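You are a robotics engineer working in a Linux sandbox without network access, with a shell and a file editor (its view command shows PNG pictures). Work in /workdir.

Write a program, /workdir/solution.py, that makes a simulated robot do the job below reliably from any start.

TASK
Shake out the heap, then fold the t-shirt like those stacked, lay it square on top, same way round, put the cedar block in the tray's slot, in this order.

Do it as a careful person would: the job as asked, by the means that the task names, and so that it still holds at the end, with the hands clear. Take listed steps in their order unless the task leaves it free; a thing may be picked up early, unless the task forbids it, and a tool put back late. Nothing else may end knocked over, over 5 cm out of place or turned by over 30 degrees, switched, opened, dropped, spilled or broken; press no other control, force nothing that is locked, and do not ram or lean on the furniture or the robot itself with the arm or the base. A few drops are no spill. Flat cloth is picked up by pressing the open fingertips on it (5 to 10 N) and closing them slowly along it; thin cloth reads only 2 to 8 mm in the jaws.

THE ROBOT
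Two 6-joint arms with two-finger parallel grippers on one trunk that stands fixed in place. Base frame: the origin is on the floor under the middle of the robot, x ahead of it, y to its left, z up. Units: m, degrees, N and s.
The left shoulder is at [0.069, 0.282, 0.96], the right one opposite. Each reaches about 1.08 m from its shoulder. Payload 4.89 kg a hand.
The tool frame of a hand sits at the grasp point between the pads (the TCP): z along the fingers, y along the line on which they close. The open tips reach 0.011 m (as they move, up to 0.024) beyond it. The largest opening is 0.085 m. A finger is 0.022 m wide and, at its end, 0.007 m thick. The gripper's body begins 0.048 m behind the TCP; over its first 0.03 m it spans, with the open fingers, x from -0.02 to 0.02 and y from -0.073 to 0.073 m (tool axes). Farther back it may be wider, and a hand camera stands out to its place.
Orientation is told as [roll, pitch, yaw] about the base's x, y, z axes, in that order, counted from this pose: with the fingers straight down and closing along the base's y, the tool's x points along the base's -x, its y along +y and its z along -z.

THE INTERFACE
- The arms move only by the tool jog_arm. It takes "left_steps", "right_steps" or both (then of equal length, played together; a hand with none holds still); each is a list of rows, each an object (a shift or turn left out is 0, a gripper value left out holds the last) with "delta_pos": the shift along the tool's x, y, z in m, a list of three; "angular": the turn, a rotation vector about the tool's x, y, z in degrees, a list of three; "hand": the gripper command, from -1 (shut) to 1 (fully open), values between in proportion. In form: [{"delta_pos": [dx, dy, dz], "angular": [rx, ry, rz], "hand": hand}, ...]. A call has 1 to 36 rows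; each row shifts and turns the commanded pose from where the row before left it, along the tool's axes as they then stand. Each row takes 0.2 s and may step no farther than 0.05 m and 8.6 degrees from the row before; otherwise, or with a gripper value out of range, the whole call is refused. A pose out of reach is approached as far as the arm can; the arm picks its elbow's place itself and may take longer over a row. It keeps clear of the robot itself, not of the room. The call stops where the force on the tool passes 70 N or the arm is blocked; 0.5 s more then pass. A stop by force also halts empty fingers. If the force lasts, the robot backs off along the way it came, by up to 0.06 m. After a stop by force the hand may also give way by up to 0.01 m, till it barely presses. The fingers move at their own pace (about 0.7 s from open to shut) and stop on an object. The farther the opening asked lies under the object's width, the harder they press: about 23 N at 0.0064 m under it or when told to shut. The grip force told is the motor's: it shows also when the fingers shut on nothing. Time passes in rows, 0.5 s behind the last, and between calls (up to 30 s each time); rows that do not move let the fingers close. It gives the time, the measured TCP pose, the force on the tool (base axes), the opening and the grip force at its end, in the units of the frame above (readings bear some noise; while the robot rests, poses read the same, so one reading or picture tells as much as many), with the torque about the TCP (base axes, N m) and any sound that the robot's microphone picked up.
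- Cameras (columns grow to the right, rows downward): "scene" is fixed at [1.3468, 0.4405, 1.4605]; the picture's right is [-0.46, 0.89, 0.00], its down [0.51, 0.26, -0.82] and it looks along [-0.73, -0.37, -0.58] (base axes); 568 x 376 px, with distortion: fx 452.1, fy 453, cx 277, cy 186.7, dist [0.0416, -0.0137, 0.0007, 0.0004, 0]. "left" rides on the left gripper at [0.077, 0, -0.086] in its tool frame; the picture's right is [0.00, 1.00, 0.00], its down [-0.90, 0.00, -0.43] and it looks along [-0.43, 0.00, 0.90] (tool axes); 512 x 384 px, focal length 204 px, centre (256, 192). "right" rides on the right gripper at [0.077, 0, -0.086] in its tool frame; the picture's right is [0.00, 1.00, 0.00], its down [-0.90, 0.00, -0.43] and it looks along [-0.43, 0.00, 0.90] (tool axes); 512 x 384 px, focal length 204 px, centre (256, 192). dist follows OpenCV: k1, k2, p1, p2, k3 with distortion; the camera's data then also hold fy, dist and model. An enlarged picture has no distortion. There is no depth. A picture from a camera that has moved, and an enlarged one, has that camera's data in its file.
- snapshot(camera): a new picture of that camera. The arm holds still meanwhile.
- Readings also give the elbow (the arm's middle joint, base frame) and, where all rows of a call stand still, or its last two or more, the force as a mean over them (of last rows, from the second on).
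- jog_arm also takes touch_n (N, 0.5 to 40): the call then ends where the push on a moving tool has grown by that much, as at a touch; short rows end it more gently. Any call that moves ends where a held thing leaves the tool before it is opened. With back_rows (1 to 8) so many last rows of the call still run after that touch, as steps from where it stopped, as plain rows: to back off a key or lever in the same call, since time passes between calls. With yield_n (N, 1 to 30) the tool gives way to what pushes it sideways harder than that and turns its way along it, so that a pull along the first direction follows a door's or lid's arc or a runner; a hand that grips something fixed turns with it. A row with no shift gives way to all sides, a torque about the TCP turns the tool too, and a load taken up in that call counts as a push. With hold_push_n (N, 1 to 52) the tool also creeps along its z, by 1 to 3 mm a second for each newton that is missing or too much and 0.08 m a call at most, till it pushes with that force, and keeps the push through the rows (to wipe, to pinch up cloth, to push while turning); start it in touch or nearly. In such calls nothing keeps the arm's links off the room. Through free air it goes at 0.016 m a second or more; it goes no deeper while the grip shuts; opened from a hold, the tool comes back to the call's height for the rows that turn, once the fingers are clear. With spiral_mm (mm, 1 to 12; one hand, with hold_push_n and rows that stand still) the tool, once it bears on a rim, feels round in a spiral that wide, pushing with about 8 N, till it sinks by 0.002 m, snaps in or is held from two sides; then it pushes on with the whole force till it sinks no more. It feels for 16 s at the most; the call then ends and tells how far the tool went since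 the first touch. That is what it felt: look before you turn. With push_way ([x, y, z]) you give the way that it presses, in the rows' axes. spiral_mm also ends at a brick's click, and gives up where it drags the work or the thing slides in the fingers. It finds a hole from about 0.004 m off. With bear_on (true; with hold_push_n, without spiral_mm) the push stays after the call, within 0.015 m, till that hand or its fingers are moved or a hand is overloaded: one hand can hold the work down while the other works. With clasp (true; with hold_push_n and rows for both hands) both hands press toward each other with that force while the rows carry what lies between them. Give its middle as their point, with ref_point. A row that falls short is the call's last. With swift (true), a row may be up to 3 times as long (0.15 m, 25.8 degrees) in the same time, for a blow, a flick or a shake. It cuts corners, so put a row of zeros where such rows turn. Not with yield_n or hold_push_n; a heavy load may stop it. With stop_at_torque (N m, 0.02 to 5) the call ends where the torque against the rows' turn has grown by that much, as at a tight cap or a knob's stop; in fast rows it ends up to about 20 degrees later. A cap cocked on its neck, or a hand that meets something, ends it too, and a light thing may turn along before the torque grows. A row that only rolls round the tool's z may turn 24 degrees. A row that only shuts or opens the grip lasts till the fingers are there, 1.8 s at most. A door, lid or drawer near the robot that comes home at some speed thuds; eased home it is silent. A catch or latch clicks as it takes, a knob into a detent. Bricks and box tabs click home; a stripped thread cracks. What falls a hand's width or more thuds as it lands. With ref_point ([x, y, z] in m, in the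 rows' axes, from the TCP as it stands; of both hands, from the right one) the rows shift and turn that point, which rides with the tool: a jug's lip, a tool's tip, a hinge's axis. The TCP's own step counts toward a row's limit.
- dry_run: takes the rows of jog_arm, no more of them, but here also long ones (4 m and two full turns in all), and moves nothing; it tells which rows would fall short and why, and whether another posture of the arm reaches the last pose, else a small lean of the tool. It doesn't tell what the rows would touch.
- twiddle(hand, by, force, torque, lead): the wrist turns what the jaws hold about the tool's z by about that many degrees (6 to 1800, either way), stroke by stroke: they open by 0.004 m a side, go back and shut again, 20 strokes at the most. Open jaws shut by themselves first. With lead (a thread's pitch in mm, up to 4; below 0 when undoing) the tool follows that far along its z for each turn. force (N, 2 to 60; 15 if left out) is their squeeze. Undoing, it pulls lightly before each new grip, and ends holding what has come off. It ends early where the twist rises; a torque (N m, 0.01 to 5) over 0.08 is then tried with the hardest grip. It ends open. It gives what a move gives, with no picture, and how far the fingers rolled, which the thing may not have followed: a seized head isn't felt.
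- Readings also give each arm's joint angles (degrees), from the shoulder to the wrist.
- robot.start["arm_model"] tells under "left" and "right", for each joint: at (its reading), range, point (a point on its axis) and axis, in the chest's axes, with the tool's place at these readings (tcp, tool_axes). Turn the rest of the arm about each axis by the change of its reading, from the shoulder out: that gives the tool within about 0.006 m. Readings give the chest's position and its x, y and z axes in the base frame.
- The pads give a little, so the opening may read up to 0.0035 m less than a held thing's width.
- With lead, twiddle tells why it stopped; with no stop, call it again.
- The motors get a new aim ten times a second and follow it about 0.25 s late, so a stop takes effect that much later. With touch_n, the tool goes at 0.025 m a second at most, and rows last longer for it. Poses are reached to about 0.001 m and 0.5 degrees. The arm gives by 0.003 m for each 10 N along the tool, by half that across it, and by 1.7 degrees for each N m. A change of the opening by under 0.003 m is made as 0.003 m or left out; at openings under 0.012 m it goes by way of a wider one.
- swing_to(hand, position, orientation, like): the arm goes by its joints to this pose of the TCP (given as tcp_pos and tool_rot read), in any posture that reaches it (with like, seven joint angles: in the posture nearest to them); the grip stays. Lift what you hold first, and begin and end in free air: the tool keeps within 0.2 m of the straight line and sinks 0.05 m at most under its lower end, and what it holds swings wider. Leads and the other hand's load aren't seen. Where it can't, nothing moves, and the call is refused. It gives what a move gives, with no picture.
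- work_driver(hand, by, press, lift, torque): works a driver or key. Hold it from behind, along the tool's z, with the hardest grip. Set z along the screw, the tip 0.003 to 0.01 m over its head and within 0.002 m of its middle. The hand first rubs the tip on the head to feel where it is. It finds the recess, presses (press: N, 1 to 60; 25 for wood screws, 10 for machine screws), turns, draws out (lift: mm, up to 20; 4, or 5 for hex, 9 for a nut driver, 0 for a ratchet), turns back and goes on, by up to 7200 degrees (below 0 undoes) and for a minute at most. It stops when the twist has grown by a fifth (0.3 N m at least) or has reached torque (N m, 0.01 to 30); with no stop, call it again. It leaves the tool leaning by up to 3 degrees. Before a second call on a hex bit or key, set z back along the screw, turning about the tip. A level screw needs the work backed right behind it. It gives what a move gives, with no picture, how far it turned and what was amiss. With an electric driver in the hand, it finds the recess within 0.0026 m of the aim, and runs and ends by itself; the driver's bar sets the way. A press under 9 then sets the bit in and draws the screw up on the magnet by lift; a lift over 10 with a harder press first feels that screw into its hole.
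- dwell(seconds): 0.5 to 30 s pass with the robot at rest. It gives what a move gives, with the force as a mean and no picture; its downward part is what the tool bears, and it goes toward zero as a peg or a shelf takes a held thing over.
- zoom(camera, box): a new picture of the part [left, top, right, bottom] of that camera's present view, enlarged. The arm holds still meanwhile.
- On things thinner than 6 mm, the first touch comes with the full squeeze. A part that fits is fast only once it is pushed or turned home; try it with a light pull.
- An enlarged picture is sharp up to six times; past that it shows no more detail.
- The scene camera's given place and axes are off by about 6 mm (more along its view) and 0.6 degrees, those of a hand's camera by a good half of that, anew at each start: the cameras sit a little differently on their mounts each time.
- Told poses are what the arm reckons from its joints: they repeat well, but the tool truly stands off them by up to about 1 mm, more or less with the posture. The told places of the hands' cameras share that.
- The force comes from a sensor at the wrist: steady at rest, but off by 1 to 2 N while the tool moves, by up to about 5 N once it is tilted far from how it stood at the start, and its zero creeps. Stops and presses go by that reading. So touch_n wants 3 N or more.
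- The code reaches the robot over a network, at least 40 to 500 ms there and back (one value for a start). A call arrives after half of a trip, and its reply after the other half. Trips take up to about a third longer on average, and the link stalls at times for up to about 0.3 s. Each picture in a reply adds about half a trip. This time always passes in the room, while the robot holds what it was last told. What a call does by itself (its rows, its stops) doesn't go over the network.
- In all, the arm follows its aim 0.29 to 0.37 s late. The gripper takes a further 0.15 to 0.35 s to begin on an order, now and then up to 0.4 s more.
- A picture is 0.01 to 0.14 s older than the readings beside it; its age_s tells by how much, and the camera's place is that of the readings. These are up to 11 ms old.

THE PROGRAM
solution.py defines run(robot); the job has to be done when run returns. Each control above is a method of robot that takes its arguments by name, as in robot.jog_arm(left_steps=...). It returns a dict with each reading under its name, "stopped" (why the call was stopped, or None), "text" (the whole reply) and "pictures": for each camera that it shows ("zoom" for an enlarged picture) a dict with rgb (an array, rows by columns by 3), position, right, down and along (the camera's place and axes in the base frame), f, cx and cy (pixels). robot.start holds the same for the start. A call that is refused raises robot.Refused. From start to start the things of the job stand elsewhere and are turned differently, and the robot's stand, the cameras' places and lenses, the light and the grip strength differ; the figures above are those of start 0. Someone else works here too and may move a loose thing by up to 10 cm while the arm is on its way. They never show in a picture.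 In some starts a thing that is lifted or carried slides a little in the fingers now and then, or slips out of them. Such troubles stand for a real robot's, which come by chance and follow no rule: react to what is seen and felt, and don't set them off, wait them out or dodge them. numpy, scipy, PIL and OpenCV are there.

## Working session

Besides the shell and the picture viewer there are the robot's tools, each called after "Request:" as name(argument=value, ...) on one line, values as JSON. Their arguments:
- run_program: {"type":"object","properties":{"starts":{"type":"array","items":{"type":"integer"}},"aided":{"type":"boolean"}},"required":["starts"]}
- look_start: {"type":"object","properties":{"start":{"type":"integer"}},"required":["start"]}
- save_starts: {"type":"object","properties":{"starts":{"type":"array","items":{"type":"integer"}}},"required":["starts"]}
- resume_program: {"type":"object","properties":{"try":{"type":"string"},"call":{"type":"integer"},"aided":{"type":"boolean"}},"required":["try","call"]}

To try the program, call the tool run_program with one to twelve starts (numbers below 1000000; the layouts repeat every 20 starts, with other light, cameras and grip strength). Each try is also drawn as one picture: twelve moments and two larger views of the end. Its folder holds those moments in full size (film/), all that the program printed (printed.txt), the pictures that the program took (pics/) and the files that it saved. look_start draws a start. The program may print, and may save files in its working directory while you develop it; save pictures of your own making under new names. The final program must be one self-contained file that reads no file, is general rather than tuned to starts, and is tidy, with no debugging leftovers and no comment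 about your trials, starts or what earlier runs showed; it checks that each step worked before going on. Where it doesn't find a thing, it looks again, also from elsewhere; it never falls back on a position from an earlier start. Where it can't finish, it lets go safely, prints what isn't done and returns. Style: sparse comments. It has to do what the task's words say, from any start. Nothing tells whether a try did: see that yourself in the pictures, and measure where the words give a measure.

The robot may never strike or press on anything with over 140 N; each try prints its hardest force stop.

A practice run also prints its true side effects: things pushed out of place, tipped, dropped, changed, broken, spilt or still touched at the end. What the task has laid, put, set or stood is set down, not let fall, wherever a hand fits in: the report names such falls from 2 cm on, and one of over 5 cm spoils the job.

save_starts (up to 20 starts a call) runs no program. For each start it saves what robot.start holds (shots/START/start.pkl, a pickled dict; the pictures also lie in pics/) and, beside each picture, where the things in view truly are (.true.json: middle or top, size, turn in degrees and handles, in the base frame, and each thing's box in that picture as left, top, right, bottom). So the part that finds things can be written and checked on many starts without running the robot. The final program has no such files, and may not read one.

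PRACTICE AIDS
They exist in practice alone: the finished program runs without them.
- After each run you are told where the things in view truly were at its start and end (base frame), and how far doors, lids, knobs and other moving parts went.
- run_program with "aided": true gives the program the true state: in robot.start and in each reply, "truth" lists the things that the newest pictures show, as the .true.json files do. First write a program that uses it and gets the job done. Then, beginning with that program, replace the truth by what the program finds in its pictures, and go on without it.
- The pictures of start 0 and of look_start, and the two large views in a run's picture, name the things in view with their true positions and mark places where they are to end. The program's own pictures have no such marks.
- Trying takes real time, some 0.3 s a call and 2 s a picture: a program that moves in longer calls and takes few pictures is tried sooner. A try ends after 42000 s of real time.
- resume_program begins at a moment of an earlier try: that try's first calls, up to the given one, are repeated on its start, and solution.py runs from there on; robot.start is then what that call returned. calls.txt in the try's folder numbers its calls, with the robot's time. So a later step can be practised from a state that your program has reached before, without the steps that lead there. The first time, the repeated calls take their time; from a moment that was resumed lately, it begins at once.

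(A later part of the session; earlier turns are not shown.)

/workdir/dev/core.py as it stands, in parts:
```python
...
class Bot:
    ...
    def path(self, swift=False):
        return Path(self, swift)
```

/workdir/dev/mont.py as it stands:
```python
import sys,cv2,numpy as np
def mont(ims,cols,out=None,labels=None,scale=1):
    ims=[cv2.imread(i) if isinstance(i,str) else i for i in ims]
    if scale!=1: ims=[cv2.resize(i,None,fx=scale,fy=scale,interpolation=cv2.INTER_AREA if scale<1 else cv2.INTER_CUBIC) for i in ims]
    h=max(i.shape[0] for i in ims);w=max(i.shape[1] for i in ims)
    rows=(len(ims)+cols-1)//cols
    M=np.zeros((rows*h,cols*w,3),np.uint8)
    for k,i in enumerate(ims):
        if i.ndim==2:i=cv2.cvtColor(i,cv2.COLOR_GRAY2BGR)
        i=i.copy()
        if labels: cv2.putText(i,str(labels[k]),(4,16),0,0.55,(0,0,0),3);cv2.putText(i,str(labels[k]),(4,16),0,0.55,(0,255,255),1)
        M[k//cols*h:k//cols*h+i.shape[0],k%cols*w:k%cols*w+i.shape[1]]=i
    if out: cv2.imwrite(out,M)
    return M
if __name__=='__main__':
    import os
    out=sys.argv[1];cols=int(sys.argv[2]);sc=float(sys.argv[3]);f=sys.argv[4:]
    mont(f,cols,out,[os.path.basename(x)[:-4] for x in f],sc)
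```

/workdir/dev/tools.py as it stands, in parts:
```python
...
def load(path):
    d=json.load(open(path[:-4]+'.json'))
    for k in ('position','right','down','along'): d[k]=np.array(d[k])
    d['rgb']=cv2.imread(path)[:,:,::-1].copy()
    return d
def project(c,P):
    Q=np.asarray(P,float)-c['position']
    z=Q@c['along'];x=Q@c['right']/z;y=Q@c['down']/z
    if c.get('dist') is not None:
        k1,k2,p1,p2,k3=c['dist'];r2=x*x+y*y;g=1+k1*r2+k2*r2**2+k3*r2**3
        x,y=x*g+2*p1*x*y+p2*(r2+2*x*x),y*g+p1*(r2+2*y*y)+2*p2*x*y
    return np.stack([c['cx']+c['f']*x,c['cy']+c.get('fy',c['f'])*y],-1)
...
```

Request:
run_program(starts=[0,1,2,3,7,8], aided=true)

```text
start 0: the program crashed; ended at 232 s after 105 calls; force stops 0; side effects: bundle tray is still touched; picture: runs/009_start0/film.png
truly, at the start (base frame, m): yellow t-shirt middle [0.821, 0.065, 0.887], its own corners (two of the hem, then the upper outer ends) [[0.888, 0.097, 0.854], [0.819, 0.099, 0.852], [0.757, 0.137, 0.855], [0.856, -0.025, 0.855]], the middle of its top edge [0.758, 0.02, 0.859], 18% lying open; cedar block middle [0.726, -0.266, 0.86], turned -108.0 degrees; tray's slot top [0.772, 0.398, 0.858], turned -94.0 degrees; folded green t-shirt middle [0.782, 0.549, 0.909], turned -93.0 degrees; wooden tray middle [0.779, 0.507, 0.859], turned -94.0 degrees; folded white t-shirt middle [0.784, 0.554, 0.888], turned -92.0 degrees; folded blue t-shirt middle [0.778, 0.548, 0.868], turned -95.0 degrees
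truly, at the end (base frame, m): yellow t-shirt middle [0.785, 0.547, 0.931], its own corners (two of the hem, then the upper outer ends) [[0.847, 0.655, 0.922], [0.818, 0.493, 0.931], [0.818, 0.53, 0.925], [0.845, 0.543, 0.927]], the middle of its top edge [0.896, 0.531, 0.899], 35% lying open; cedar block middle [0.726, -0.266, 0.86], turned -108.0 degrees; tray's slot top [0.771, 0.402, 0.858], turned -94.0 degrees; wooden tray middle [0.78, 0.511, 0.859], turned -94.0 degrees; work table second drawer middle [0.775, 0.395, 0.704], slid to 0.0 (shut 0.0, open 0.296); folded blue t-shirt middle [0.778, 0.552, 0.868], turned -96.0 degrees; folded green t-shirt middle [0.783, 0.553, 0.909], turned -94.0 degrees; folded white t-shirt middle [0.785, 0.558, 0.888], turned -93.0 degrees; eyelet press lever middle [1.045, -0.23, 1.149], turned to -0.0 degrees (shut 0.0, open 50.0)
truly, parts that move: eyelet press lever turns from 0 (shut) to 50 (open) degrees: -0 at the start, -0 to -0 on the way, -0 at the end; work table second drawer slides from 0 (shut) to 296 (open) mm: 0 at the start, 0 to 0 on the way, 0 at the end; work table third drawer slides from 0 (shut) to 296 (open) mm: 0 at the start, 0 to 0 on the way, 0 at the end; eyelet press ram slides from 0 (shut) to 22 (open) mm: -0 at the start, -0 to -0 on the way, -0 at the end; label printer power switch turns from -7 (shut) to 7 (open) degrees: -7 at the start, -7 to -7 on the way, -7 at the end; heat press heat dial turns from 0 (shut) to 180 (open) degrees: 0 at the start, 0 to 0 on the way, 0 at the end; label printer lid turns from 0 (shut) to 100 (open) degrees: -0 at the start, -0 to -0 on the way, -0 at the end
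Traceback (most recent call last):
  File "solution.py", line 1091, in run
    job.return_tray()
    ~~~~~~~~~~~~~~~^^
  File "solution.py", line 1022, in return_tray
    self.slide_tray(shift)
    ~~~~~~~~~~~~~~~^^^^^^^
  File "solution.py", line 962, in slide_tray
    bot.path().wait(1, {'left': 0.022}).by({'left': 0.16 * UP}).play()
    ~~~~~~~~~~~~~~~~~~~~~~~~~~~~~~~~~~~~~~~~~~~~~~~~~~~~~~~~~~~~~~~~^^
  File "solution.py", line 198, in play
    reply = self.bot.call('jog_arm', **{h + '_steps': s for h, s in steps.items()}, **options)
  File "solution.py", line 244, in call
    if self.state['clock'] > CAP: raise SystemError('cap')
                                  ^^^^^^^^^^^^^^^^^^^^^^^^
SystemError: cap

start 1: the program crashed; ended at 233 s after 120 calls; force stops 0; side effects: none; picture: runs/009_start1/film.png
truly, at the start (base frame, m): yellow t-shirt middle [0.819, 0.076, 0.887], its own corners (two of the hem, then the upper outer ends) [[0.752, 0.043, 0.854], [0.821, 0.041, 0.852], [0.883, 0.003, 0.855], [0.784, 0.165, 0.855]], the middle of its top edge [0.882, 0.12, 0.859], 18% lying open; cedar block middle [0.704, -0.244, 0.86], turned -66.0 degrees; tray's slot top [0.773, 0.376, 0.858], turned -83.0 degrees
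truly, at the end (base frame, m): yellow t-shirt middle [0.749, 0.529, 0.933], its own corners (two of the hem, then the upper outer ends) [[0.797, 0.588, 0.925], [0.792, 0.438, 0.94], [0.782, 0.51, 0.923], [0.771, 0.573, 0.934]], the middle of its top edge [0.866, 0.539, 0.909], 33% lying open; cedar block middle [0.747, 0.049, 0.86], turned -90.0 degrees; tray's slot top [0.775, 0.374, 0.858], turned -84.0 degrees; work table third drawer middle [0.775, -0.095, 0.704], slid to 0.0 (shut 0.0, open 0.296); work table second drawer middle [0.775, 0.395, 0.704], slid to 0.0 (shut 0.0, open 0.296); wooden tray middle [0.763, 0.482, 0.859], turned -84.0 degrees; transfer sheet middle [0.69, -0.59, 0.851], its own corners [[0.74, -0.64, 0.85], [0.74, -0.54, 0.85], [0.64, -0.54, 0.85], [0.64, -0.64, 0.85]], 100% lying open; eyelet press ram middle [1.07, -0.23, 0.959], slid to -0.0 (shut 0.0, open 0.022)
truly, parts that move: eyelet press lever turns from 0 (shut) to 50 (open) degrees: -0 at the start, -0 to -0 on the way, -0 at the end; work table second drawer slides from 0 (shut) to 296 (open) mm: 0 at the start, 0 to 0 on the way, 0 at the end; work table third drawer slides from 0 (shut) to 296 (open) mm: 0 at the start, 0 to 0 on the way, 0 at the end; eyelet press ram slides from 0 (shut) to 22 (open) mm: -0 at the start, -0 to -0 on the way, -0 at the end; label printer power switch turns from -7 (shut) to 7 (open) degrees: -7 at the start, -7 to -7 on the way, -7 at the end; label printer lid turns from 0 (shut) to 100 (open) degrees: -0 at the start, -0 to -0 on the way, -0 at the end; heat press heat dial turns from 0 (shut) to 180 (open) degrees: 0 at the start, 0 to 0 on the way, 0 at the end
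Traceback (most recent call last):
  File "solution.py", line 1092, in run
    job.place_block()
    ~~~~~~~~~~~~~~~^^
  File "solution.py", line 1077, in place_block
    self.move_block(hand, *found, *self.slot, self.table + 0.006)
    ~~~~~~~~~~~~~~~^^^^^^^^^^^^^^^^^^^^^^^^^^^^^^^^^^^^^^^^^^^^^^
  File "solution.py", line 1055, in move_block
    if bot.path().to({hand: (grip, R)}, speed=0.025).play(touch_n=5):
       ~~~~~~~~~~~~~~~~~~~~~~~~~~~~~~~~~~~~~~~~~~~~~~~~~~^^^^^^^^^^^
  File "solution.py", line 198, in play
    reply = self.bot.call('jog_arm', **{h + '_steps': s for h, s in steps.items()}, **options)
  File "solution.py", line 244, in call
    if self.state['clock'] > CAP: raise SystemError('cap')
                                  ^^^^^^^^^^^^^^^^^^^^^^^^
SystemError: cap

start 2: the program crashed; ended at 205 s after 86 calls; force stops 0; side effects: none; picture: runs/009_start2/film.png
truly, at the start (base frame, m): yellow t-shirt middle [0.821, 0.065, 0.887], its own corners (two of the hem, then the upper outer ends) [[0.888, 0.097, 0.854], [0.819, 0.099, 0.852], [0.757, 0.137, 0.855], [0.856, -0.025, 0.855]], the middle of its top edge [0.758, 0.02, 0.859], 18% lying open; cedar block middle [0.709, -0.27, 0.86], turned -120.0 degrees; tray's slot top [0.768, 0.395, 0.858], turned -92.0 degrees
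truly, at the end (base frame, m): yellow t-shirt middle [0.781, 0.051, 0.855], its own corners (two of the hem, then the upper outer ends) [[0.982, 0.192, 0.859], [0.971, -0.091, 0.862], [0.72, -0.148, 0.853], [0.696, 0.26, 0.851]], the middle of its top edge [0.616, 0.042, 0.852], 92% lying open; cedar block middle [0.709, -0.27, 0.86], turned -120.0 degrees; tray's slot top [0.768, 0.395, 0.858], turned -92.0 degrees; eyelet press lever middle [1.045, -0.23, 1.149], turned to -0.0 degrees (shut 0.0, open 50.0)
truly, parts that move: eyelet press lever turns from 0 (shut) to 50 (open) degrees: -0 at the start, -0 to -0 on the way, -0 at the end; work table second drawer slides from 0 (shut) to 296 (open) mm: 0 at the start, 0 to 0 on the way, 0 at the end; work table third drawer slides from 0 (shut) to 296 (open) mm: 0 at the start, 0 to 0 on the way, 0 at the end; eyelet press ram slides from 0 (shut) to 22 (open) mm: -0 at the start, -0 to -0 on the way, -0 at the end; label printer power switch turns from -7 (shut) to 7 (open) degrees: -7 at the start, -7 to -7 on the way, -7 at the end
Traceback (most recent call last):
  File "solution.py", line 1087, in run
    lie = job.shake_out()
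  File "solution.py", line 862, in shake_out
    raise Trouble('the t-shirt would not lie flat')
<run_path>.Trouble: the t-shirt would not lie flat

start 3: the program crashed; ended at 231 s after 100 calls; force stops 0; side effects: bundle tray was pushed out of place; picture: runs/009_start3/film.png
truly, at the start (base frame, m): yellow t-shirt middle [0.821, 0.065, 0.887], its own corners (two of the hem, then the upper outer ends) [[0.888, 0.097, 0.854], [0.819, 0.099, 0.852], [0.757, 0.137, 0.855], [0.856, -0.025, 0.855]], the middle of its top edge [0.758, 0.02, 0.859], 18% lying open; cedar block middle [0.72, -0.248, 0.86], turned -103.0 degrees; tray's slot top [0.742, 0.384, 0.858], turned -98.0 degrees; folded green t-shirt middle [0.763, 0.534, 0.909], turned -98.0 degrees; wooden tray middle [0.757, 0.492, 0.859], turned -98.0 degrees
truly, at the end (base frame, m): yellow t-shirt middle [0.719, 0.377, 0.933], its own corners (two of the hem, then the upper outer ends) [[0.772, 0.426, 0.929], [0.765, 0.325, 0.924], [0.725, 0.336, 0.934], [0.764, 0.355, 0.932]], the middle of its top edge [0.83, 0.35, 0.907], 33% lying open; cedar block middle [0.72, -0.248, 0.86], turned -103.0 degrees; tray's slot top [0.702, 0.23, 0.858], turned -98.0 degrees; folded green t-shirt middle [0.724, 0.379, 0.909], turned -98.0 degrees; folded white t-shirt middle [0.725, 0.384, 0.888], turned -97.0 degrees; wooden tray middle [0.717, 0.338, 0.859], turned -98.0 degrees; folded blue t-shirt middle [0.718, 0.378, 0.868], turned -99.0 degrees; eyelet press lever middle [1.045, -0.23, 1.149], turned to -0.0 degrees (shut 0.0, open 50.0)
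truly, parts that move: eyelet press lever turns from 0 (shut) to 50 (open) degrees: -0 at the start, -0 to -0 on the way, -0 at the end; work table second drawer slides from 0 (shut) to 296 (open) mm: 0 at the start, 0 to 0 on the way, 0 at the end; work table third drawer slides from 0 (shut) to 296 (open) mm: 0 at the start, 0 to 0 on the way, 0 at the end; eyelet press ram slides from 0 (shut) to 22 (open) mm: -0 at the start, -0 to -0 on the way, -0 at the end; label printer power switch turns from -7 (shut) to 7 (open) degrees: -7 at the start, -7 to -7 on the way, -7 at the end; label printer lid turns from 0 (shut) to 100 (open) degrees: -0 at the start, -0 to -0 on the way, -0 at the end
Traceback (most recent call last):
  File "solution.py", line 1091, in run
    job.return_tray()
    ~~~~~~~~~~~~~~~^^
  File "solution.py", line 1018, in return_tray
    self.find_slot()
    ~~~~~~~~~~~~~~^^
  File "solution.py", line 945, in find_slot
    pic = self.hover('left', centre + (0, 0.02), 0.3)
  File "solution.py", line 602, in hover
    return self.bot.picture(hand)
           ~~~~~~~~~~~~~~~~^^^^^^
  File "solution.py", line 273, in picture
    return self.snap(camera, 'look')
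           ~~~~~~~~~^^^^^^^^^^^^^^^^
  File "solution.py", line 275, in snap
    return self.keep(self.call('snapshot', camera=cam)['pictures'][cam], tag + '_' + cam)
                     ~~~~~~~~~^^^^^^^^^^^^^^^^^^^^^^^^
  File "solution.py", line 244, in call
    if self.state['clock'] > CAP: raise SystemError('cap')
                                  ^^^^^^^^^^^^^^^^^^^^^^^^
SystemError: cap

start 7: the program crashed; ended at 232 s after 113 calls; force stops 0; side effects: none; picture: runs/009_start7/film.png
truly, at the start (base frame, m): yellow t-shirt middle [0.819, 0.076, 0.887], its own corners (two of the hem, then the upper outer ends) [[0.752, 0.043, 0.854], [0.821, 0.041, 0.852], [0.883, 0.003, 0.855], [0.784, 0.165, 0.855]], the middle of its top edge [0.882, 0.12, 0.859], 18% lying open; cedar block middle [0.713, -0.248, 0.86], turned -107.0 degrees; tray's slot top [0.767, 0.395, 0.858], turned -92.0 degrees
truly, at the end (base frame, m): yellow t-shirt middle [0.771, 0.551, 0.931], its own corners (two of the hem, then the upper outer ends) [[0.802, 0.651, 0.913], [0.8, 0.463, 0.93], [0.804, 0.511, 0.923], [0.81, 0.579, 0.92]], the middle of its top edge [0.88, 0.545, 0.899], 34% lying open; cedar block middle [0.746, 0.05, 0.86], turned -90.0 degrees; tray's slot top [0.768, 0.396, 0.858], turned -92.0 degrees; wooden tray middle [0.77, 0.505, 0.859], turned -92.0 degrees; folded blue t-shirt middle [0.768, 0.546, 0.868], turned -93.0 degrees; eyelet press lever middle [1.045, -0.23, 1.149], turned to -0.0 degrees (shut 0.0, open 50.0); eyelet press ram middle [1.07, -0.23, 0.959], slid to -0.0 (shut 0.0, open 0.022)
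truly, parts that move: eyelet press lever turns from 0 (shut) to 50 (open) degrees: -0 at the start, -0 to -0 on the way, -0 at the end; work table second drawer slides from 0 (shut) to 296 (open) mm: 0 at the start, 0 to 0 on the way, 0 at the end; work table third drawer slides from 0 (shut) to 296 (open) mm: 0 at the start, 0 to 0 on the way, 0 at the end; eyelet press ram slides from 0 (shut) to 22 (open) mm: -0 at the start, -0 to -0 on the way, -0 at the end; label printer power switch turns from -7 (shut) to 7 (open) degrees: -7 at the start, -7 to -7 on the way, -7 at the end; label printer lid turns from 0 (shut) to 100 (open) degrees: -0 at the start, -0 to -0 on the way, -0 at the end; heat press heat dial turns from 0 (shut) to 180 (open) degrees: 0 at the start, 0 to 0 on the way, 0 at the end
Traceback (most recent call last):
  File "solution.py", line 1092, in run
    job.place_block()
    ~~~~~~~~~~~~~~~^^
  File "solution.py", line 1067, in place_block
    middle, turn = self.search_block()
                   ~~~~~~~~~~~~~~~~~^^
  File "solution.py", line 1032, in search_block
    self.retire()
    ~~~~~~~~~~~^^
  File "solution.py", line 582, in retire
    (path or self.bot.path(True)).dodge(self.posts(), speed=0.55, gaps=dict.fromkeys(HANDS, MAX_GAP)).play()
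    ~~~~~~~~~~~~~~~~~~~~~~~~~~~~~~~~~~~~~~~~~~~~~~~~~~~~~~~~~~~~~~~~~~~~~~~~~~~~~~~~~~~~~~~~~~~~~~~~~~~~~~^^
  File "solution.py", line 198, in play
    reply = self.bot.call('jog_arm', **{h + '_steps': s for h, s in steps.items()}, **options)
  File "solution.py", line 244, in call
    if self.state['clock'] > CAP: raise SystemError('cap')
                                  ^^^^^^^^^^^^^^^^^^^^^^^^
SystemError: cap

start 8: the program crashed; ended at 231 s after 116 calls; force stops 0; side effects: none; picture: runs/009_start8/film.png
truly, at the start (base frame, m): yellow t-shirt middle [0.819, 0.076, 0.887], its own corners (two of the hem, then the upper outer ends) [[0.752, 0.043, 0.854], [0.821, 0.041, 0.852], [0.883, 0.003, 0.855], [0.784, 0.165, 0.855]], the middle of its top edge [0.882, 0.12, 0.859], 18% lying open; cedar block middle [0.71, -0.234, 0.86], turned -75.0 degrees; tray's slot top [0.758, 0.366, 0.858], turned -96.0 degrees; folded green t-shirt middle [0.775, 0.516, 0.909], turned -96.0 degrees
truly, at the end (base frame, m): yellow t-shirt middle [0.773, 0.515, 0.933], its own corners (two of the hem, then the upper outer ends) [[0.828, 0.619, 0.899], [0.799, 0.423, 0.929], [0.778, 0.488, 0.924], [0.821, 0.519, 0.922]], the middle of its top edge [0.883, 0.488, 0.91], 34% lying open; cedar block middle [0.74, 0.05, 0.86], turned -90.0 degrees; tray's slot top [0.759, 0.365, 0.858], turned -98.0 degrees; folded green t-shirt middle [0.78, 0.515, 0.909], turned -98.0 degrees; folded white t-shirt middle [0.781, 0.519, 0.888], turned -97.0 degrees; wooden tray middle [0.774, 0.473, 0.859], turned -98.0 degrees; folded blue t-shirt middle [0.774, 0.514, 0.868], turned -99.0 degrees; eyelet press lever middle [1.045, -0.23, 1.149], turned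 to -0.0 degrees (shut 0.0, open 50.0); work table second drawer middle [0.775, 0.395, 0.704], slid to 0.0 (shut 0.0, open 0.296)
truly, parts that move: eyelet press lever turns from 0 (shut) to 50 (open) degrees: -0 at the start, -0 to -0 on the way, -0 at the end; work table third drawer slides from 0 (shut) to 296 (open) mm: 0 at the start, 0 to 0 on the way, 0 at the end; work table second drawer slides from 0 (shut) to 296 (open) mm: 0 at the start, 0 to 0 on the way, 0 at the end; eyelet press ram slides from 0 (shut) to 22 (open) mm: -0 at the start, -0 to -0 on the way, -0 at the end; label printer power switch turns from -7 (shut) to 7 (open) degrees: -7 at the start, -7 to -7 on the way, -7 at the end; label printer lid turns from 0 (shut) to 100 (open) degrees: -0 at the start, -0 to -0 on the way, -0 at the end; heat press heat dial turns from 0 (shut) to 180 (open) degrees: 0 at the start, 0 to 0 on the way, 0 at the end
Traceback (most recent call last):
  File "solution.py", line 1092, in run
    job.place_block()
    ~~~~~~~~~~~~~~~^^
  File "solution.py", line 1070, in place_block
    self.find_slot()
    ~~~~~~~~~~~~~~^^
  File "solution.py", line 945, in find_slot
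    pic = self.hover('left', centre + (0, 0.02), 0.3)
  File "solution.py", line 602, in hover
    return self.bot.picture(hand)
           ~~~~~~~~~~~~~~~~^^^^^^
  File "solution.py", line 273, in picture
    return self.snap(camera, 'look')
           ~~~~~~~~~^^^^^^^^^^^^^^^^
  File "solution.py", line 275, in snap
    return self.keep(self.call('snapshot', camera=cam)['pictures'][cam], tag + '_' + cam)
                     ~~~~~~~~~^^^^^^^^^^^^^^^^^^^^^^^^
  File "solution.py", line 244, in call
    if self.state['clock'] > CAP: raise SystemError('cap')
                                  ^^^^^^^^^^^^^^^^^^^^^^^^
SystemError: cap
```

```bash
cd /workdir; for s in 0 1 2 3 7 8; do echo == $s; grep -E "^(STATE|TROUBLE|FOLD|TRAY|STACKED)|     !" runs/009_start$s/log.txt | cut -c1-200; grep -o "real=[0-9]*" runs/009_start$s/log.txt | cut -d= -f2 | paste -sd+ | bc; done; ls runs/009_start0 | grep png | tr '\n' ' '
```

```text
== 0
STATE misfit 33.392 area 0.022 flat True origin [1.024, 0.332] d [-0.382, -0.924] front None sh False hem False
STATE misfit 5.085 area 0.076 flat False origin [0.521, 0.054] d [0.994, -0.106] front None sh False hem True
STATE misfit 3.99 area 0.109 flat False origin [0.95, 0.049] d [-0.999, 0.032] front False sh True hem False
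STATE misfit 5.45 area 0.113 flat True origin [0.602, 0.059] d [1.0, -0.004] front False sh False hem True
FOLD1 5.08 [0.606, 0.068] [0.999, -0.036]
FOLD2 [0.807, 0.063] [0.368, 0.176] 0.0
FOLD3 [0.726, 0.066] [0.21, 0.182] 0.0
TRAY [-0.055, -0.177] ([0.73, 0.377], -4.0) ([0.721, 0.229], -4.5)
STACKED [0.732, 0.375] [0.198, 0.2] 0.0 ([0.73, 0.377], -4.0)
== 1
STATE misfit 32.731 area 0.022 flat True origin [1.137, 0.161] d [-0.997, -0.079] front None sh False hem False
STATE misfit 4.555 area 0.077 flat False origin [0.472, 0.062] d [0.999, 0.042] front None sh False hem True
STATE misfit 3.841 area 0.105 flat False origin [0.937, 0.061] d [-0.999, -0.035] front True sh True hem False
STATE misfit 4.446 area 0.111 flat False origin [0.6, 0.036] d [0.999, 0.036] front False sh True hem False
FOLD1 4.459 [0.6, 0.048] [1.0, 0.002]
FOLD2 [0.804, 0.04] [0.373, 0.182] 2.5
FOLD3 [0.719, 0.031] [0.204, 0.188] 0.0
TRAY [-0.015, -0.174] ([0.735, 0.35], 6.5) ([0.756, 0.201], 6.0)
STACKED [0.732, 0.351] [0.206, 0.192] 5.5 ([0.735, 0.35], 6.5)
== 2
STATE misfit 33.413 area 0.022 flat True origin [0.682, -0.228] d [0.278, 0.961] front None sh False hem False
STATE misfit 3.625 area 0.078 flat False origin [0.486, 0.018] d [1.0, -0.004] front None sh False hem True
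STATE misfit 5.118 area 0.106 flat False origin [0.943, 0.053] d [-1.0, -0.004] front False sh True hem False
STATE misfit 7.262 area 0.108 flat True origin [0.612, 0.044] d [1.0, 0.004] front False sh True hem False
STATE misfit 5.511 area 0.109 flat True origin [0.603, 0.055] d [1.0, -0.01] front False sh True hem False
STATE misfit 6.749 area 0.109 flat True origin [0.603, 0.048] d [1.0, -0.013] front False sh True hem False
== 3
STATE misfit 33.399 area 0.022 flat True origin [0.682, -0.227] d [0.28, 0.96] front None sh False hem False
STATE misfit 2.914 area 0.077 flat False origin [0.491, 0.082] d [0.987, -0.159] front None sh False hem True
STATE misfit 4.556 area 0.107 flat False origin [0.948, 0.053] d [-1.0, -0.017] front False sh True hem False
STATE misfit 5.363 area 0.112 flat False origin [0.6, 0.055] d [1.0, 0.026] front False sh False hem True
FOLD1 5.548 [0.603, 0.06] [1.0, -0.006]
FOLD2 [0.805, 0.065] [0.372, 0.172] 0.0
FOLD3 [0.72, 0.065] [0.206, 0.172] 0.0
TRAY [-0.04, -0.16] ([0.721, 0.383], -8.0) ([0.704, 0.234], -8.5)
STACKED [0.723, 0.38] [0.202, 0.187] -6.5 ([0.721, 0.383], -8.0)
== 7
STATE misfit 32.692 area 0.022 flat True origin [1.141, 0.172] d [-0.995, -0.104] front None sh False hem False
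STATE misfit 4.603 area 0.074 flat False origin [0.486, 0.051] d [0.997, 0.073] front None sh False hem True
STATE misfit 4.997 area 0.106 flat False origin [0.953, 0.05] d [-1.0, -0.008] front True sh True hem False
STATE misfit 4.073 area 0.112 flat False origin [0.614, 0.044] d [0.999, 0.046] front False sh True hem False
FOLD1 4.208 [0.614, 0.05] [1.0, 0.027]
FOLD2 [0.818, 0.055] [0.375, 0.178] 4.0
FOLD3 [0.736, 0.049] [0.208, 0.18] 3.0
TRAY [-0.035, -0.185] ([0.737, 0.361], -2.5) ([0.735, 0.211], -3.0)
STACKED [0.737, 0.366] [0.196, 0.194] 0.0 ([0.737, 0.361], -2.5)
== 8
STATE misfit 32.577 area 0.022 flat True origin [0.721, 0.187] d [-0.08, -0.997] front None sh False hem False
STATE misfit 5.597 area 0.075 flat False origin [0.495, 0.046] d [0.982, 0.191] front None sh False hem True
STATE misfit 3.521 area 0.107 flat False origin [0.943, 0.032] d [-0.999, 0.037] front True sh True hem False
STATE misfit 6.712 area 0.108 flat False origin [0.602, 0.038] d [1.0, 0.016] front False sh True hem False
FOLD1 5.982 [0.601, 0.063] [0.999, -0.037]
FOLD2 [0.804, 0.044] [0.372, 0.176] 1.0
FOLD3 [0.724, 0.036] [0.209, 0.189] 4.5
TRAY [-0.035, -0.153] ([0.738, 0.365], -7.0) ([0.721, 0.214], -7.5)
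STACKED [0.736, 0.364] [0.204, 0.204] -8.0 ([0.738, 0.365], -7.0)
film.png p01_look_left.png p02_look_right.png p03_look_left.png p04_look_left.png p05_look_left.png p06_state_zleft.png p07_hang_scene.png p08_look_left.png p09_state_zleft.png p10_hang_scene.png p11_look_left.png p12_state_zleft.png p13_look_left.png p14_hang_scene.png p15_look_left.png p16_state_zleft.png p17_over_scene.png p18_look_left.png p19_fold1_zleft.png p20_over_scene.png p21_look_left.png p22_fold2_zleft.png p23_over_scene.png p24_look_left.png p25_fold3_zleft.png p26_look_left.png p27_look_left.png p28_look_left.png p29_pilehang_scene.png p30_pilelaid_scene.png p31_look_left.png p32_stacked_zleft.png p33_stacked_scene.png p34_look_left.png bash: bc: command not found
bash: bc: command not found
bash: bc: command not found
bash: bc: command not found
bash: bc: command not found
bash: bc: command not found
```

```bash
cd /workdir; f=""; for s in 0 1 3 7 8; do r=runs/009_start$s; f="$f $(ls $r/*state_zleft.png | tail -1) $r/*fold1_zleft.png $r/*fold2_zleft.png $r/*fold3_zleft.png $r/*stacked_zleft.png"; done; python3 dev/mont.py dev/a.png 5 0.75 $f; python3 -c "
import cv2;print(cv2.imread('/workdir/dev/a.png').shape)"
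```

```text
(1440, 1920, 3)
```

View /workdir/dev/a.png

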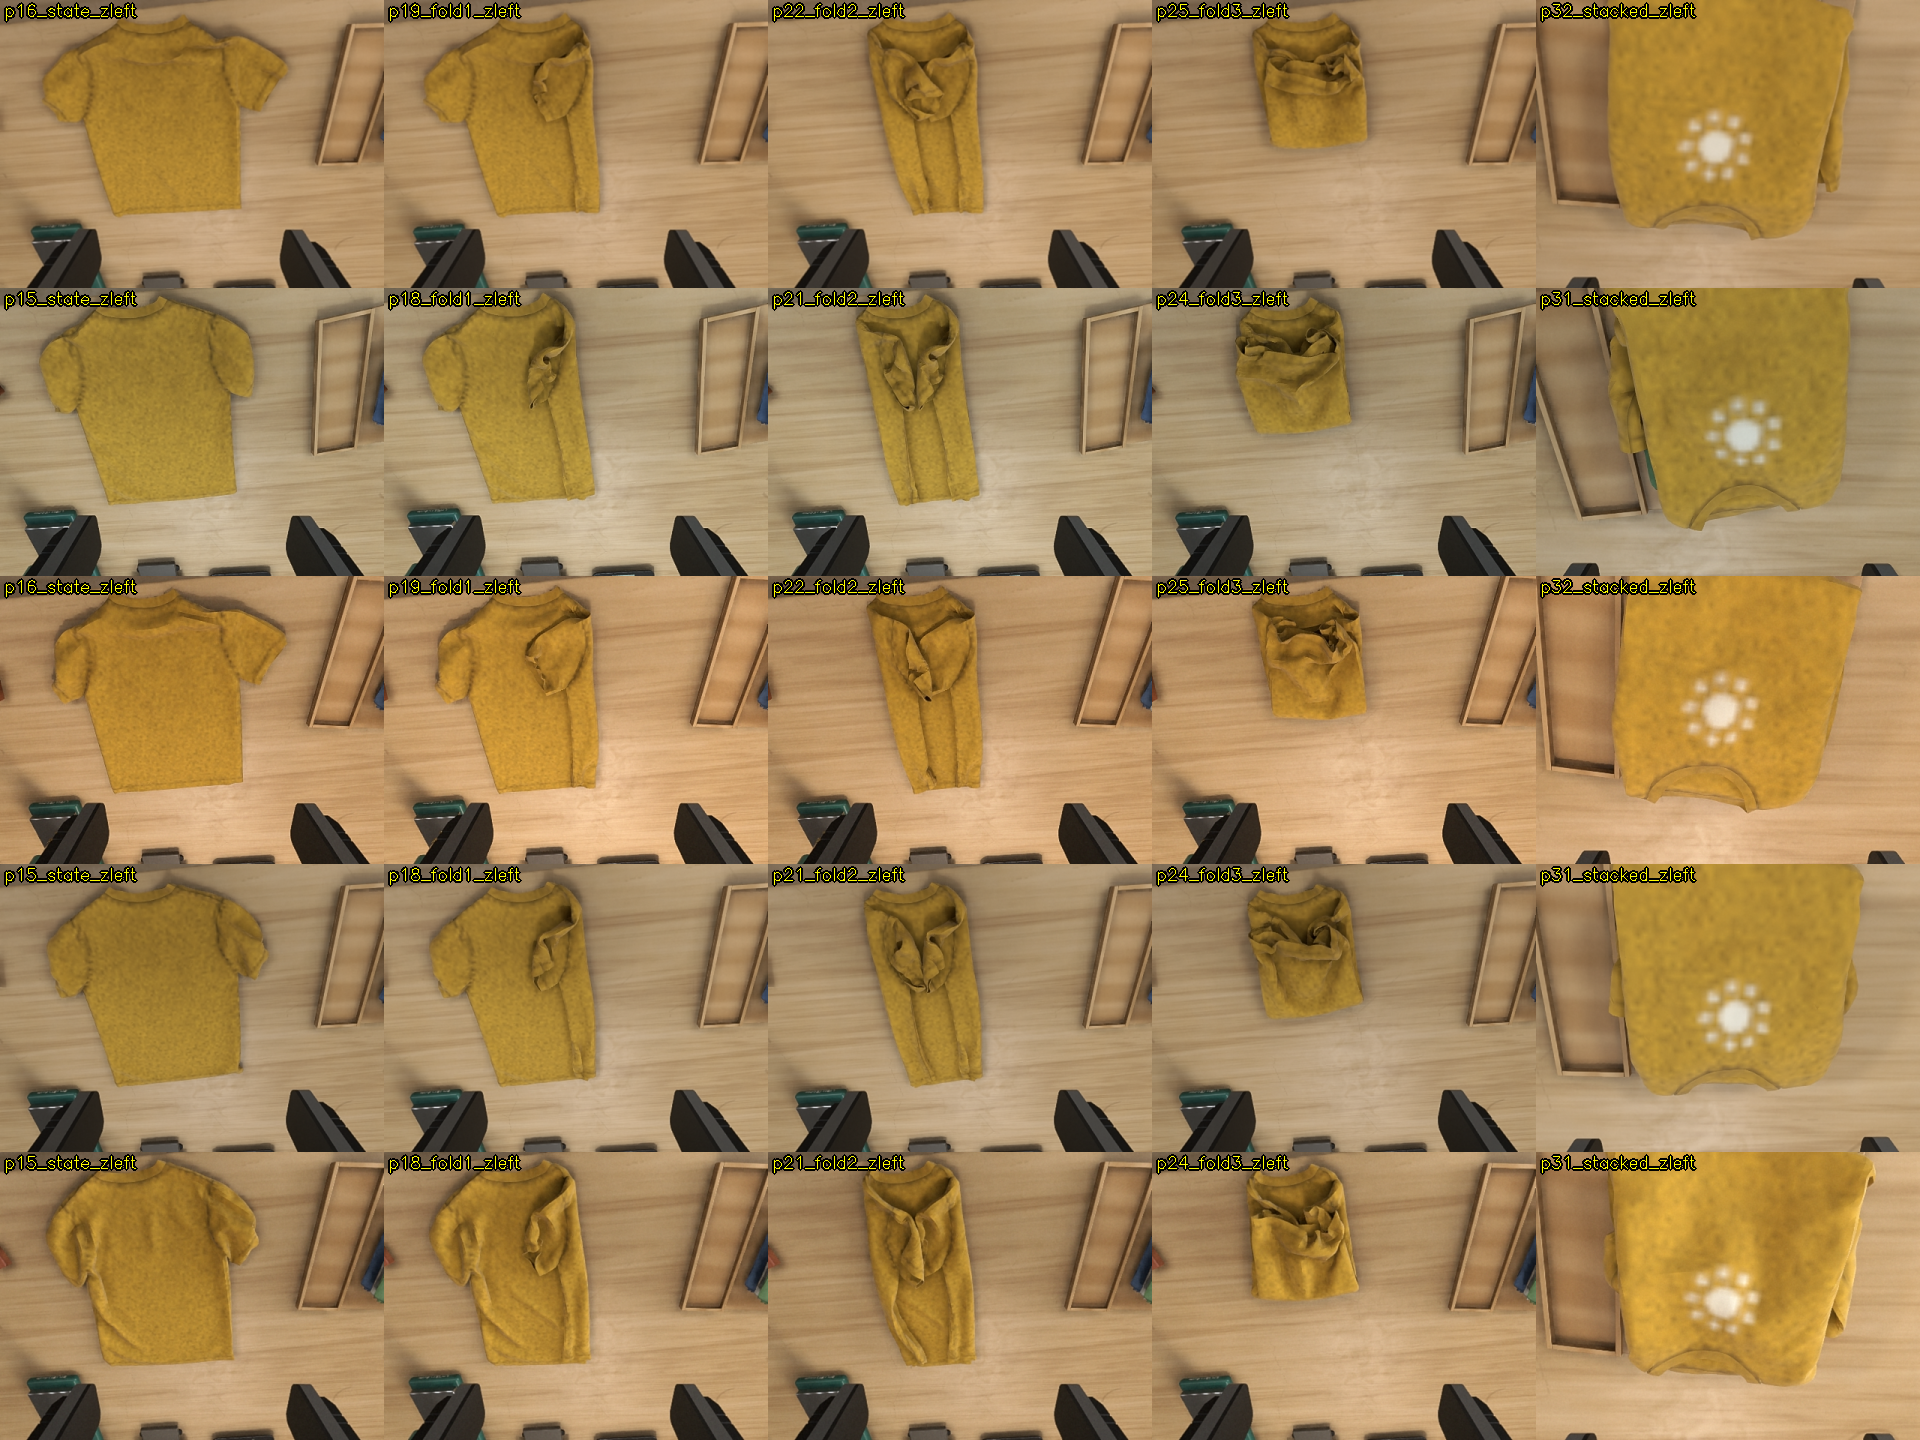

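```bash
cd /workdir; cat > dev/crop.py <<'E'
import sys; sys.path.insert(0,'/workdir/dev')
from tools import *
def crop(path,P,r=0.17,size=400):
    c=load(path); uv=project(c,np.array(P,float)); d=np.linalg.norm(np.array(P)-c['position']); h=r*c['f']/d
    M=np.array([[size/2/h,0,size/2-uv[0]*size/2/h],[0,size/2/h,size*0.4-uv[1]*size/2/h]])
    im=cv2.warpAffine(c['rgb'][:,:,::-1].copy(),M,(size,int(size*0.8)),flags=cv2.INTER_CUBIC)
    t=path.split('/')[-2][-7:]+' '+os.path.basename(path)[:-4]
    cv2.putText(im,t,(4,14),0,0.45,(0,0,0),3);cv2.putText(im,t,(4,14),0,0.45,(255,255,255),1)
    return im
def grid(ims,cols,out):
    h=max(i.shape[0] for i in ims);w=max(i.shape[1] for i in ims)
    ims=[cv2.copyMakeBorder(i,0,h-i.shape[0],0,w-i.shape[1],0) for i in ims]
    while len(ims)%cols: ims.append(np.zeros_like(ims[0]))
    cv2.imwrite(out,np.vstack([np.hstack(ims[k:k+cols]) for k in range(0,len(ims),cols)]))
def g(r,s,pat): return sorted(glob.glob(f'/workdir/runs/{r}_start{s}/p*{pat}*.png'))
E
cd dev; python3 - <<'E'
from crop import *
ims=[]
for s in (0,1,3,7,8):
    ims+=[crop(g('009',s,'over_scene')[2],(0.72,0.05,0.88),0.2,380),crop(g('009',s,'pilehang')[0],(0.8,0.36,1.0),0.22,380),crop(g('009',s,'pilelaid')[0],(0.73,0.36,0.93),0.2,380),crop(g('009',s,'stacked_scene')[0],(0.73,0.36,0.93),0.17,380)]
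grid(ims,4,'a.png')
E
awk '/FOLD2/,/STACKED/' ../runs/009_start0/log.txt | cut -c1-220
```

```text
FOLD2 [0.807, 0.063] [0.368, 0.176] 0.0
#71 jog_arm n=8 t=162.7 real=22  {'swift': True} | l [0.979, 0.137, 0.883] [0, -30, -60] F[0.4, -0.4, 0.4] g0.0404 | r [0.972, -0.006, 0.88] [0, -39, 60] F[0.5, 0.5, 0.3] g0.0404
     T [[0.983, 0.104, 0.866], [0.968, 0.036, 0.867], [0.724, 0.06, 0.881], [0.712, 0.064, 0.871]] [0.621, 0.063, 0.852] 0.54 0.893
#72 jog_arm n=9 t=166.2 real=104   | l [0.962, 0.127, 0.88] [0, -30, -60] F[-0.6, -0.4, 5.9] g0.0036 | r [0.956, 0.003, 0.878] [0, -40, 60] F[0.8, -0.9, 5.7] g0.0040
     T [[0.965, 0.101, 0.864], [0.967, 0.044, 0.864], [0.724, 0.06, 0.881], [0.712, 0.064, 0.871]] [0.621, 0.063, 0.852] 0.51 0.893
#73 jog_arm n=18 t=170.7 real=135   | l [0.702, 0.127, 0.906] [-1, -30, -119] F[-0.4, -0.1, -0.1] g0.0032 | r [0.707, 0.005, 0.903] [0, -40, 120] F[0.9, -1.2, 0.5] g0.0036
     T [[0.684, 0.099, 0.886], [0.692, 0.042, 0.883], [0.72, 0.06, 0.873], [0.712, 0.064, 0.868]] [0.621, 0.063, 0.852] 0.3 0.9
   #74 pic p23_over_scene
#75 jog_arm n=14 t=174.7 real=85  {'swift': True} | l [0.72, 0.121, 1.251] [0, -5, -5] F[0.7, 0.3, 0.2] g0.0852 | r [0.6, -0.249, 1.181] [0, -10, 20] F[0.2, 0.3, 0.0] g0.0852
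     T [[0.671, 0.105, 0.877], [0.678, 0.045, 0.873], [0.721, 0.06, 0.875], [0.712, 0.064, 0.869]] [0.621, 0.063, 0.852] 0.3 0.895
   #76 pic p24_look_left
   #77 pic p25_fold3_zleft
FOLD3 [0.726, 0.066] [0.21, 0.182] 0.0
#78 jog_arm n=5 t=178.4 real=14  {'swift': True} | l [0.803, 0.496, 1.15] [0, 0, 0] F[0.4, 0.3, -0.2] g0.0852
     T [[0.671, 0.105, 0.877], [0.678, 0.045, 0.873], [0.721, 0.06, 0.875], [0.712, 0.064, 0.869]] [0.621, 0.063, 0.852] 0.3 0.895
   #79 pic p26_look_left
#80 jog_arm n=6 t=181.8 real=17  {'swift': True} | l [0.77, 0.366, 0.902] [0, 0, -4] F[0.4, 0.1, 0.1] g0.0276
     T [[0.671, 0.105, 0.877], [0.678, 0.045, 0.873], [0.721, 0.06, 0.875], [0.712, 0.064, 0.869]] [0.621, 0.063, 0.852] 0.3 0.895
#81 jog_arm n=4 t=183.5 real=9  {'touch_n': 6} | l [0.771, 0.364, 0.883] [0, 0, -4] F[1.0, 0.3, 0.4] g0.0276
     T [[0.671, 0.105, 0.877], [0.678, 0.045, 0.873], [0.721, 0.06, 0.875], [0.712, 0.064, 0.869]] [0.621, 0.063, 0.852] 0.3 0.895
#82 jog_arm n=1 t=185.1 real=12   | l [0.771, 0.364, 0.883] [0, 0, -4] F[-0.8, -3.1, 0.4] g0.0060
     T [[0.671, 0.105, 0.877], [0.678, 0.045, 0.873], [0.721, 0.06, 0.875], [0.712, 0.064, 0.869]] [0.621, 0.063, 0.852] 0.3 0.895
#83 jog_arm n=14 t=188.8 real=39   | l [0.716, 0.189, 0.883] [0, 0, -4] F[0.8, 4.8, 1.3] g0.0060
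     T [[0.671, 0.105, 0.877], [0.678, 0.045, 0.873], [0.721, 0.06, 0.875], [0.712, 0.064, 0.869]] [0.621, 0.063, 0.852] 0.3 0.895
#84 jog_arm n=5 t=191.2 real=17   | l [0.715, 0.189, 1.043] [0, 0, -4] F[0.6, 0.0, 0.0] g0.0221
     T [[0.671, 0.105, 0.877], [0.678, 0.045, 0.873], [0.721, 0.06, 0.875], [0.712, 0.064, 0.869]] [0.621, 0.063, 0.852] 0.3 0.895
#85 jog_arm n=2 t=193.0 real=8  {'swift': True} | l [0.746, 0.323, 1.149] [0, 0, 0] F[0.4, 0.0, 0.0] g0.0852
     T [[0.671, 0.105, 0.877], [0.678, 0.045, 0.873], [0.721, 0.06, 0.875], [0.712, 0.064, 0.869]] [0.621, 0.063, 0.852] 0.3 0.895
   #86 pic p27_look_left
TRAY [-0.055, -0.177] ([0.73, 0.377], -4.0) ([0.721, 0.229], -4.5)
#87 jog_arm n=3 t=195.0 real=8  {'swift': True} | l [0.72, 0.12, 1.25] [0, -5, -5] F[0.1, 0.8, 0.1] g0.0852 | r [0.6, -0.25, 1.18] [0, -10, 20] F[0.6, 0.2, -0.1] g0.0852
     T [[0.671, 0.105, 0.877], [0.678, 0.045, 0.873], [0.721, 0.06, 0.875], [0.712, 0.064, 0.869]] [0.621, 0.063, 0.852] 0.3 0.895
   #88 pic p28_look_left
#89 jog_arm n=8 t=198.1 real=39  {'swift': True} | l [0.818, 0.138, 0.883] [0, -25, -90] F[-0.1, 0.3, 1.1] g0.0451 | r [0.817, -0.007, 0.882] [0, -25, 90] F[0.7, -0.4, 1.7] g0.0451
     T [[0.671, 0.108, 0.876], [0.679, 0.043, 0.872], [0.721, 0.06, 0.875], [0.712, 0.064, 0.869]] [0.621, 0.063, 0.852] 0.3 0.897
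#90 jog_arm n=9 t=200.7 real=148   | l [0.798, 0.138, 0.882] [1, -25, -90] F[3.4, 0.0, 11.8] g0.0056 | r [0.796, -0.007, 0.883] [-1, -25, 90] F[3.6, -0.6, 10.9] g0.0067
     T [[0.674, 0.111, 0.874], [0.682, 0.043, 0.87], [0.723, 0.061, 0.875], [0.714, 0.064, 0.869]] [0.623, 0.064, 0.852] 0.28 0.898
#91 jog_arm n=27 t=207.0 real=287  {'swift': True} | l [0.829, 0.444, 1.122] [64, -12, -117] F[-0.8, -2.1, -0.8] g0.0043 | r [0.816, 0.3, 1.121] [-64, -11, 108] F[0.7, 1.5, -2.3] g0.0053
     T [[0.864, 0.44, 0.963], [0.837, 0.32, 0.973], [0.824, 0.35, 0.993], [0.847, 0.365, 0.974]] [0.879, 0.351, 0.914] 0.12 1.12
   #92 pic p29_pilehang_scene
#93 jog_arm n=9 t=210.1 real=115   | l [0.639, 0.457, 0.955] [48, -17, -112] F[0.3, -1.0, -0.1] g0.0043 | r [0.629, 0.311, 0.956] [-48, -17, 104] F[0.4, 1.4, -1.1] g0.0053
     T [[0.793, 0.477, 0.926], [0.764, 0.316, 0.933], [0.765, 0.354, 0.925], [0.791, 0.367, 0.929]] [0.843, 0.355, 0.902] 0.34 0.951
   #94 pic p30_pilelaid_scene
#95 jog_arm n=14 t=215.4 real=76  {'swift': True} | l [0.72, 0.119, 1.25] [0, -5, -5] F[0.4, 0.6, 0.1] g0.0852 | r [0.6, -0.25, 1.179] [0, -10, 20] F[0.5, 0.0, 0.0] g0.0848
     T [[0.794, 0.479, 0.923], [0.765, 0.317, 0.931], [0.765, 0.354, 0.925], [0.792, 0.367, 0.927]] [0.843, 0.355, 0.899] 0.34 0.952
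#96 jog_arm n=3 t=217.7 real=9  {'swift': True} | l [0.749, 0.377, 1.149] [0, 0, 0] F[0.4, 0.4, 0.3] g0.0852
     T [[0.794, 0.479, 0.923], [0.765, 0.317, 0.931], [0.765, 0.354, 0.925], [0.792, 0.367, 0.927]] [0.843, 0.355, 0.899] 0.34 0.952
   #97 pic p31_look_left
   #98 pic p32_stacked_zleft
   #99 pic p33_stacked_scene
STACKED [0.732, 0.375] [0.198, 0.2] 0.0 ([0.73, 0.377], -4.0)
```

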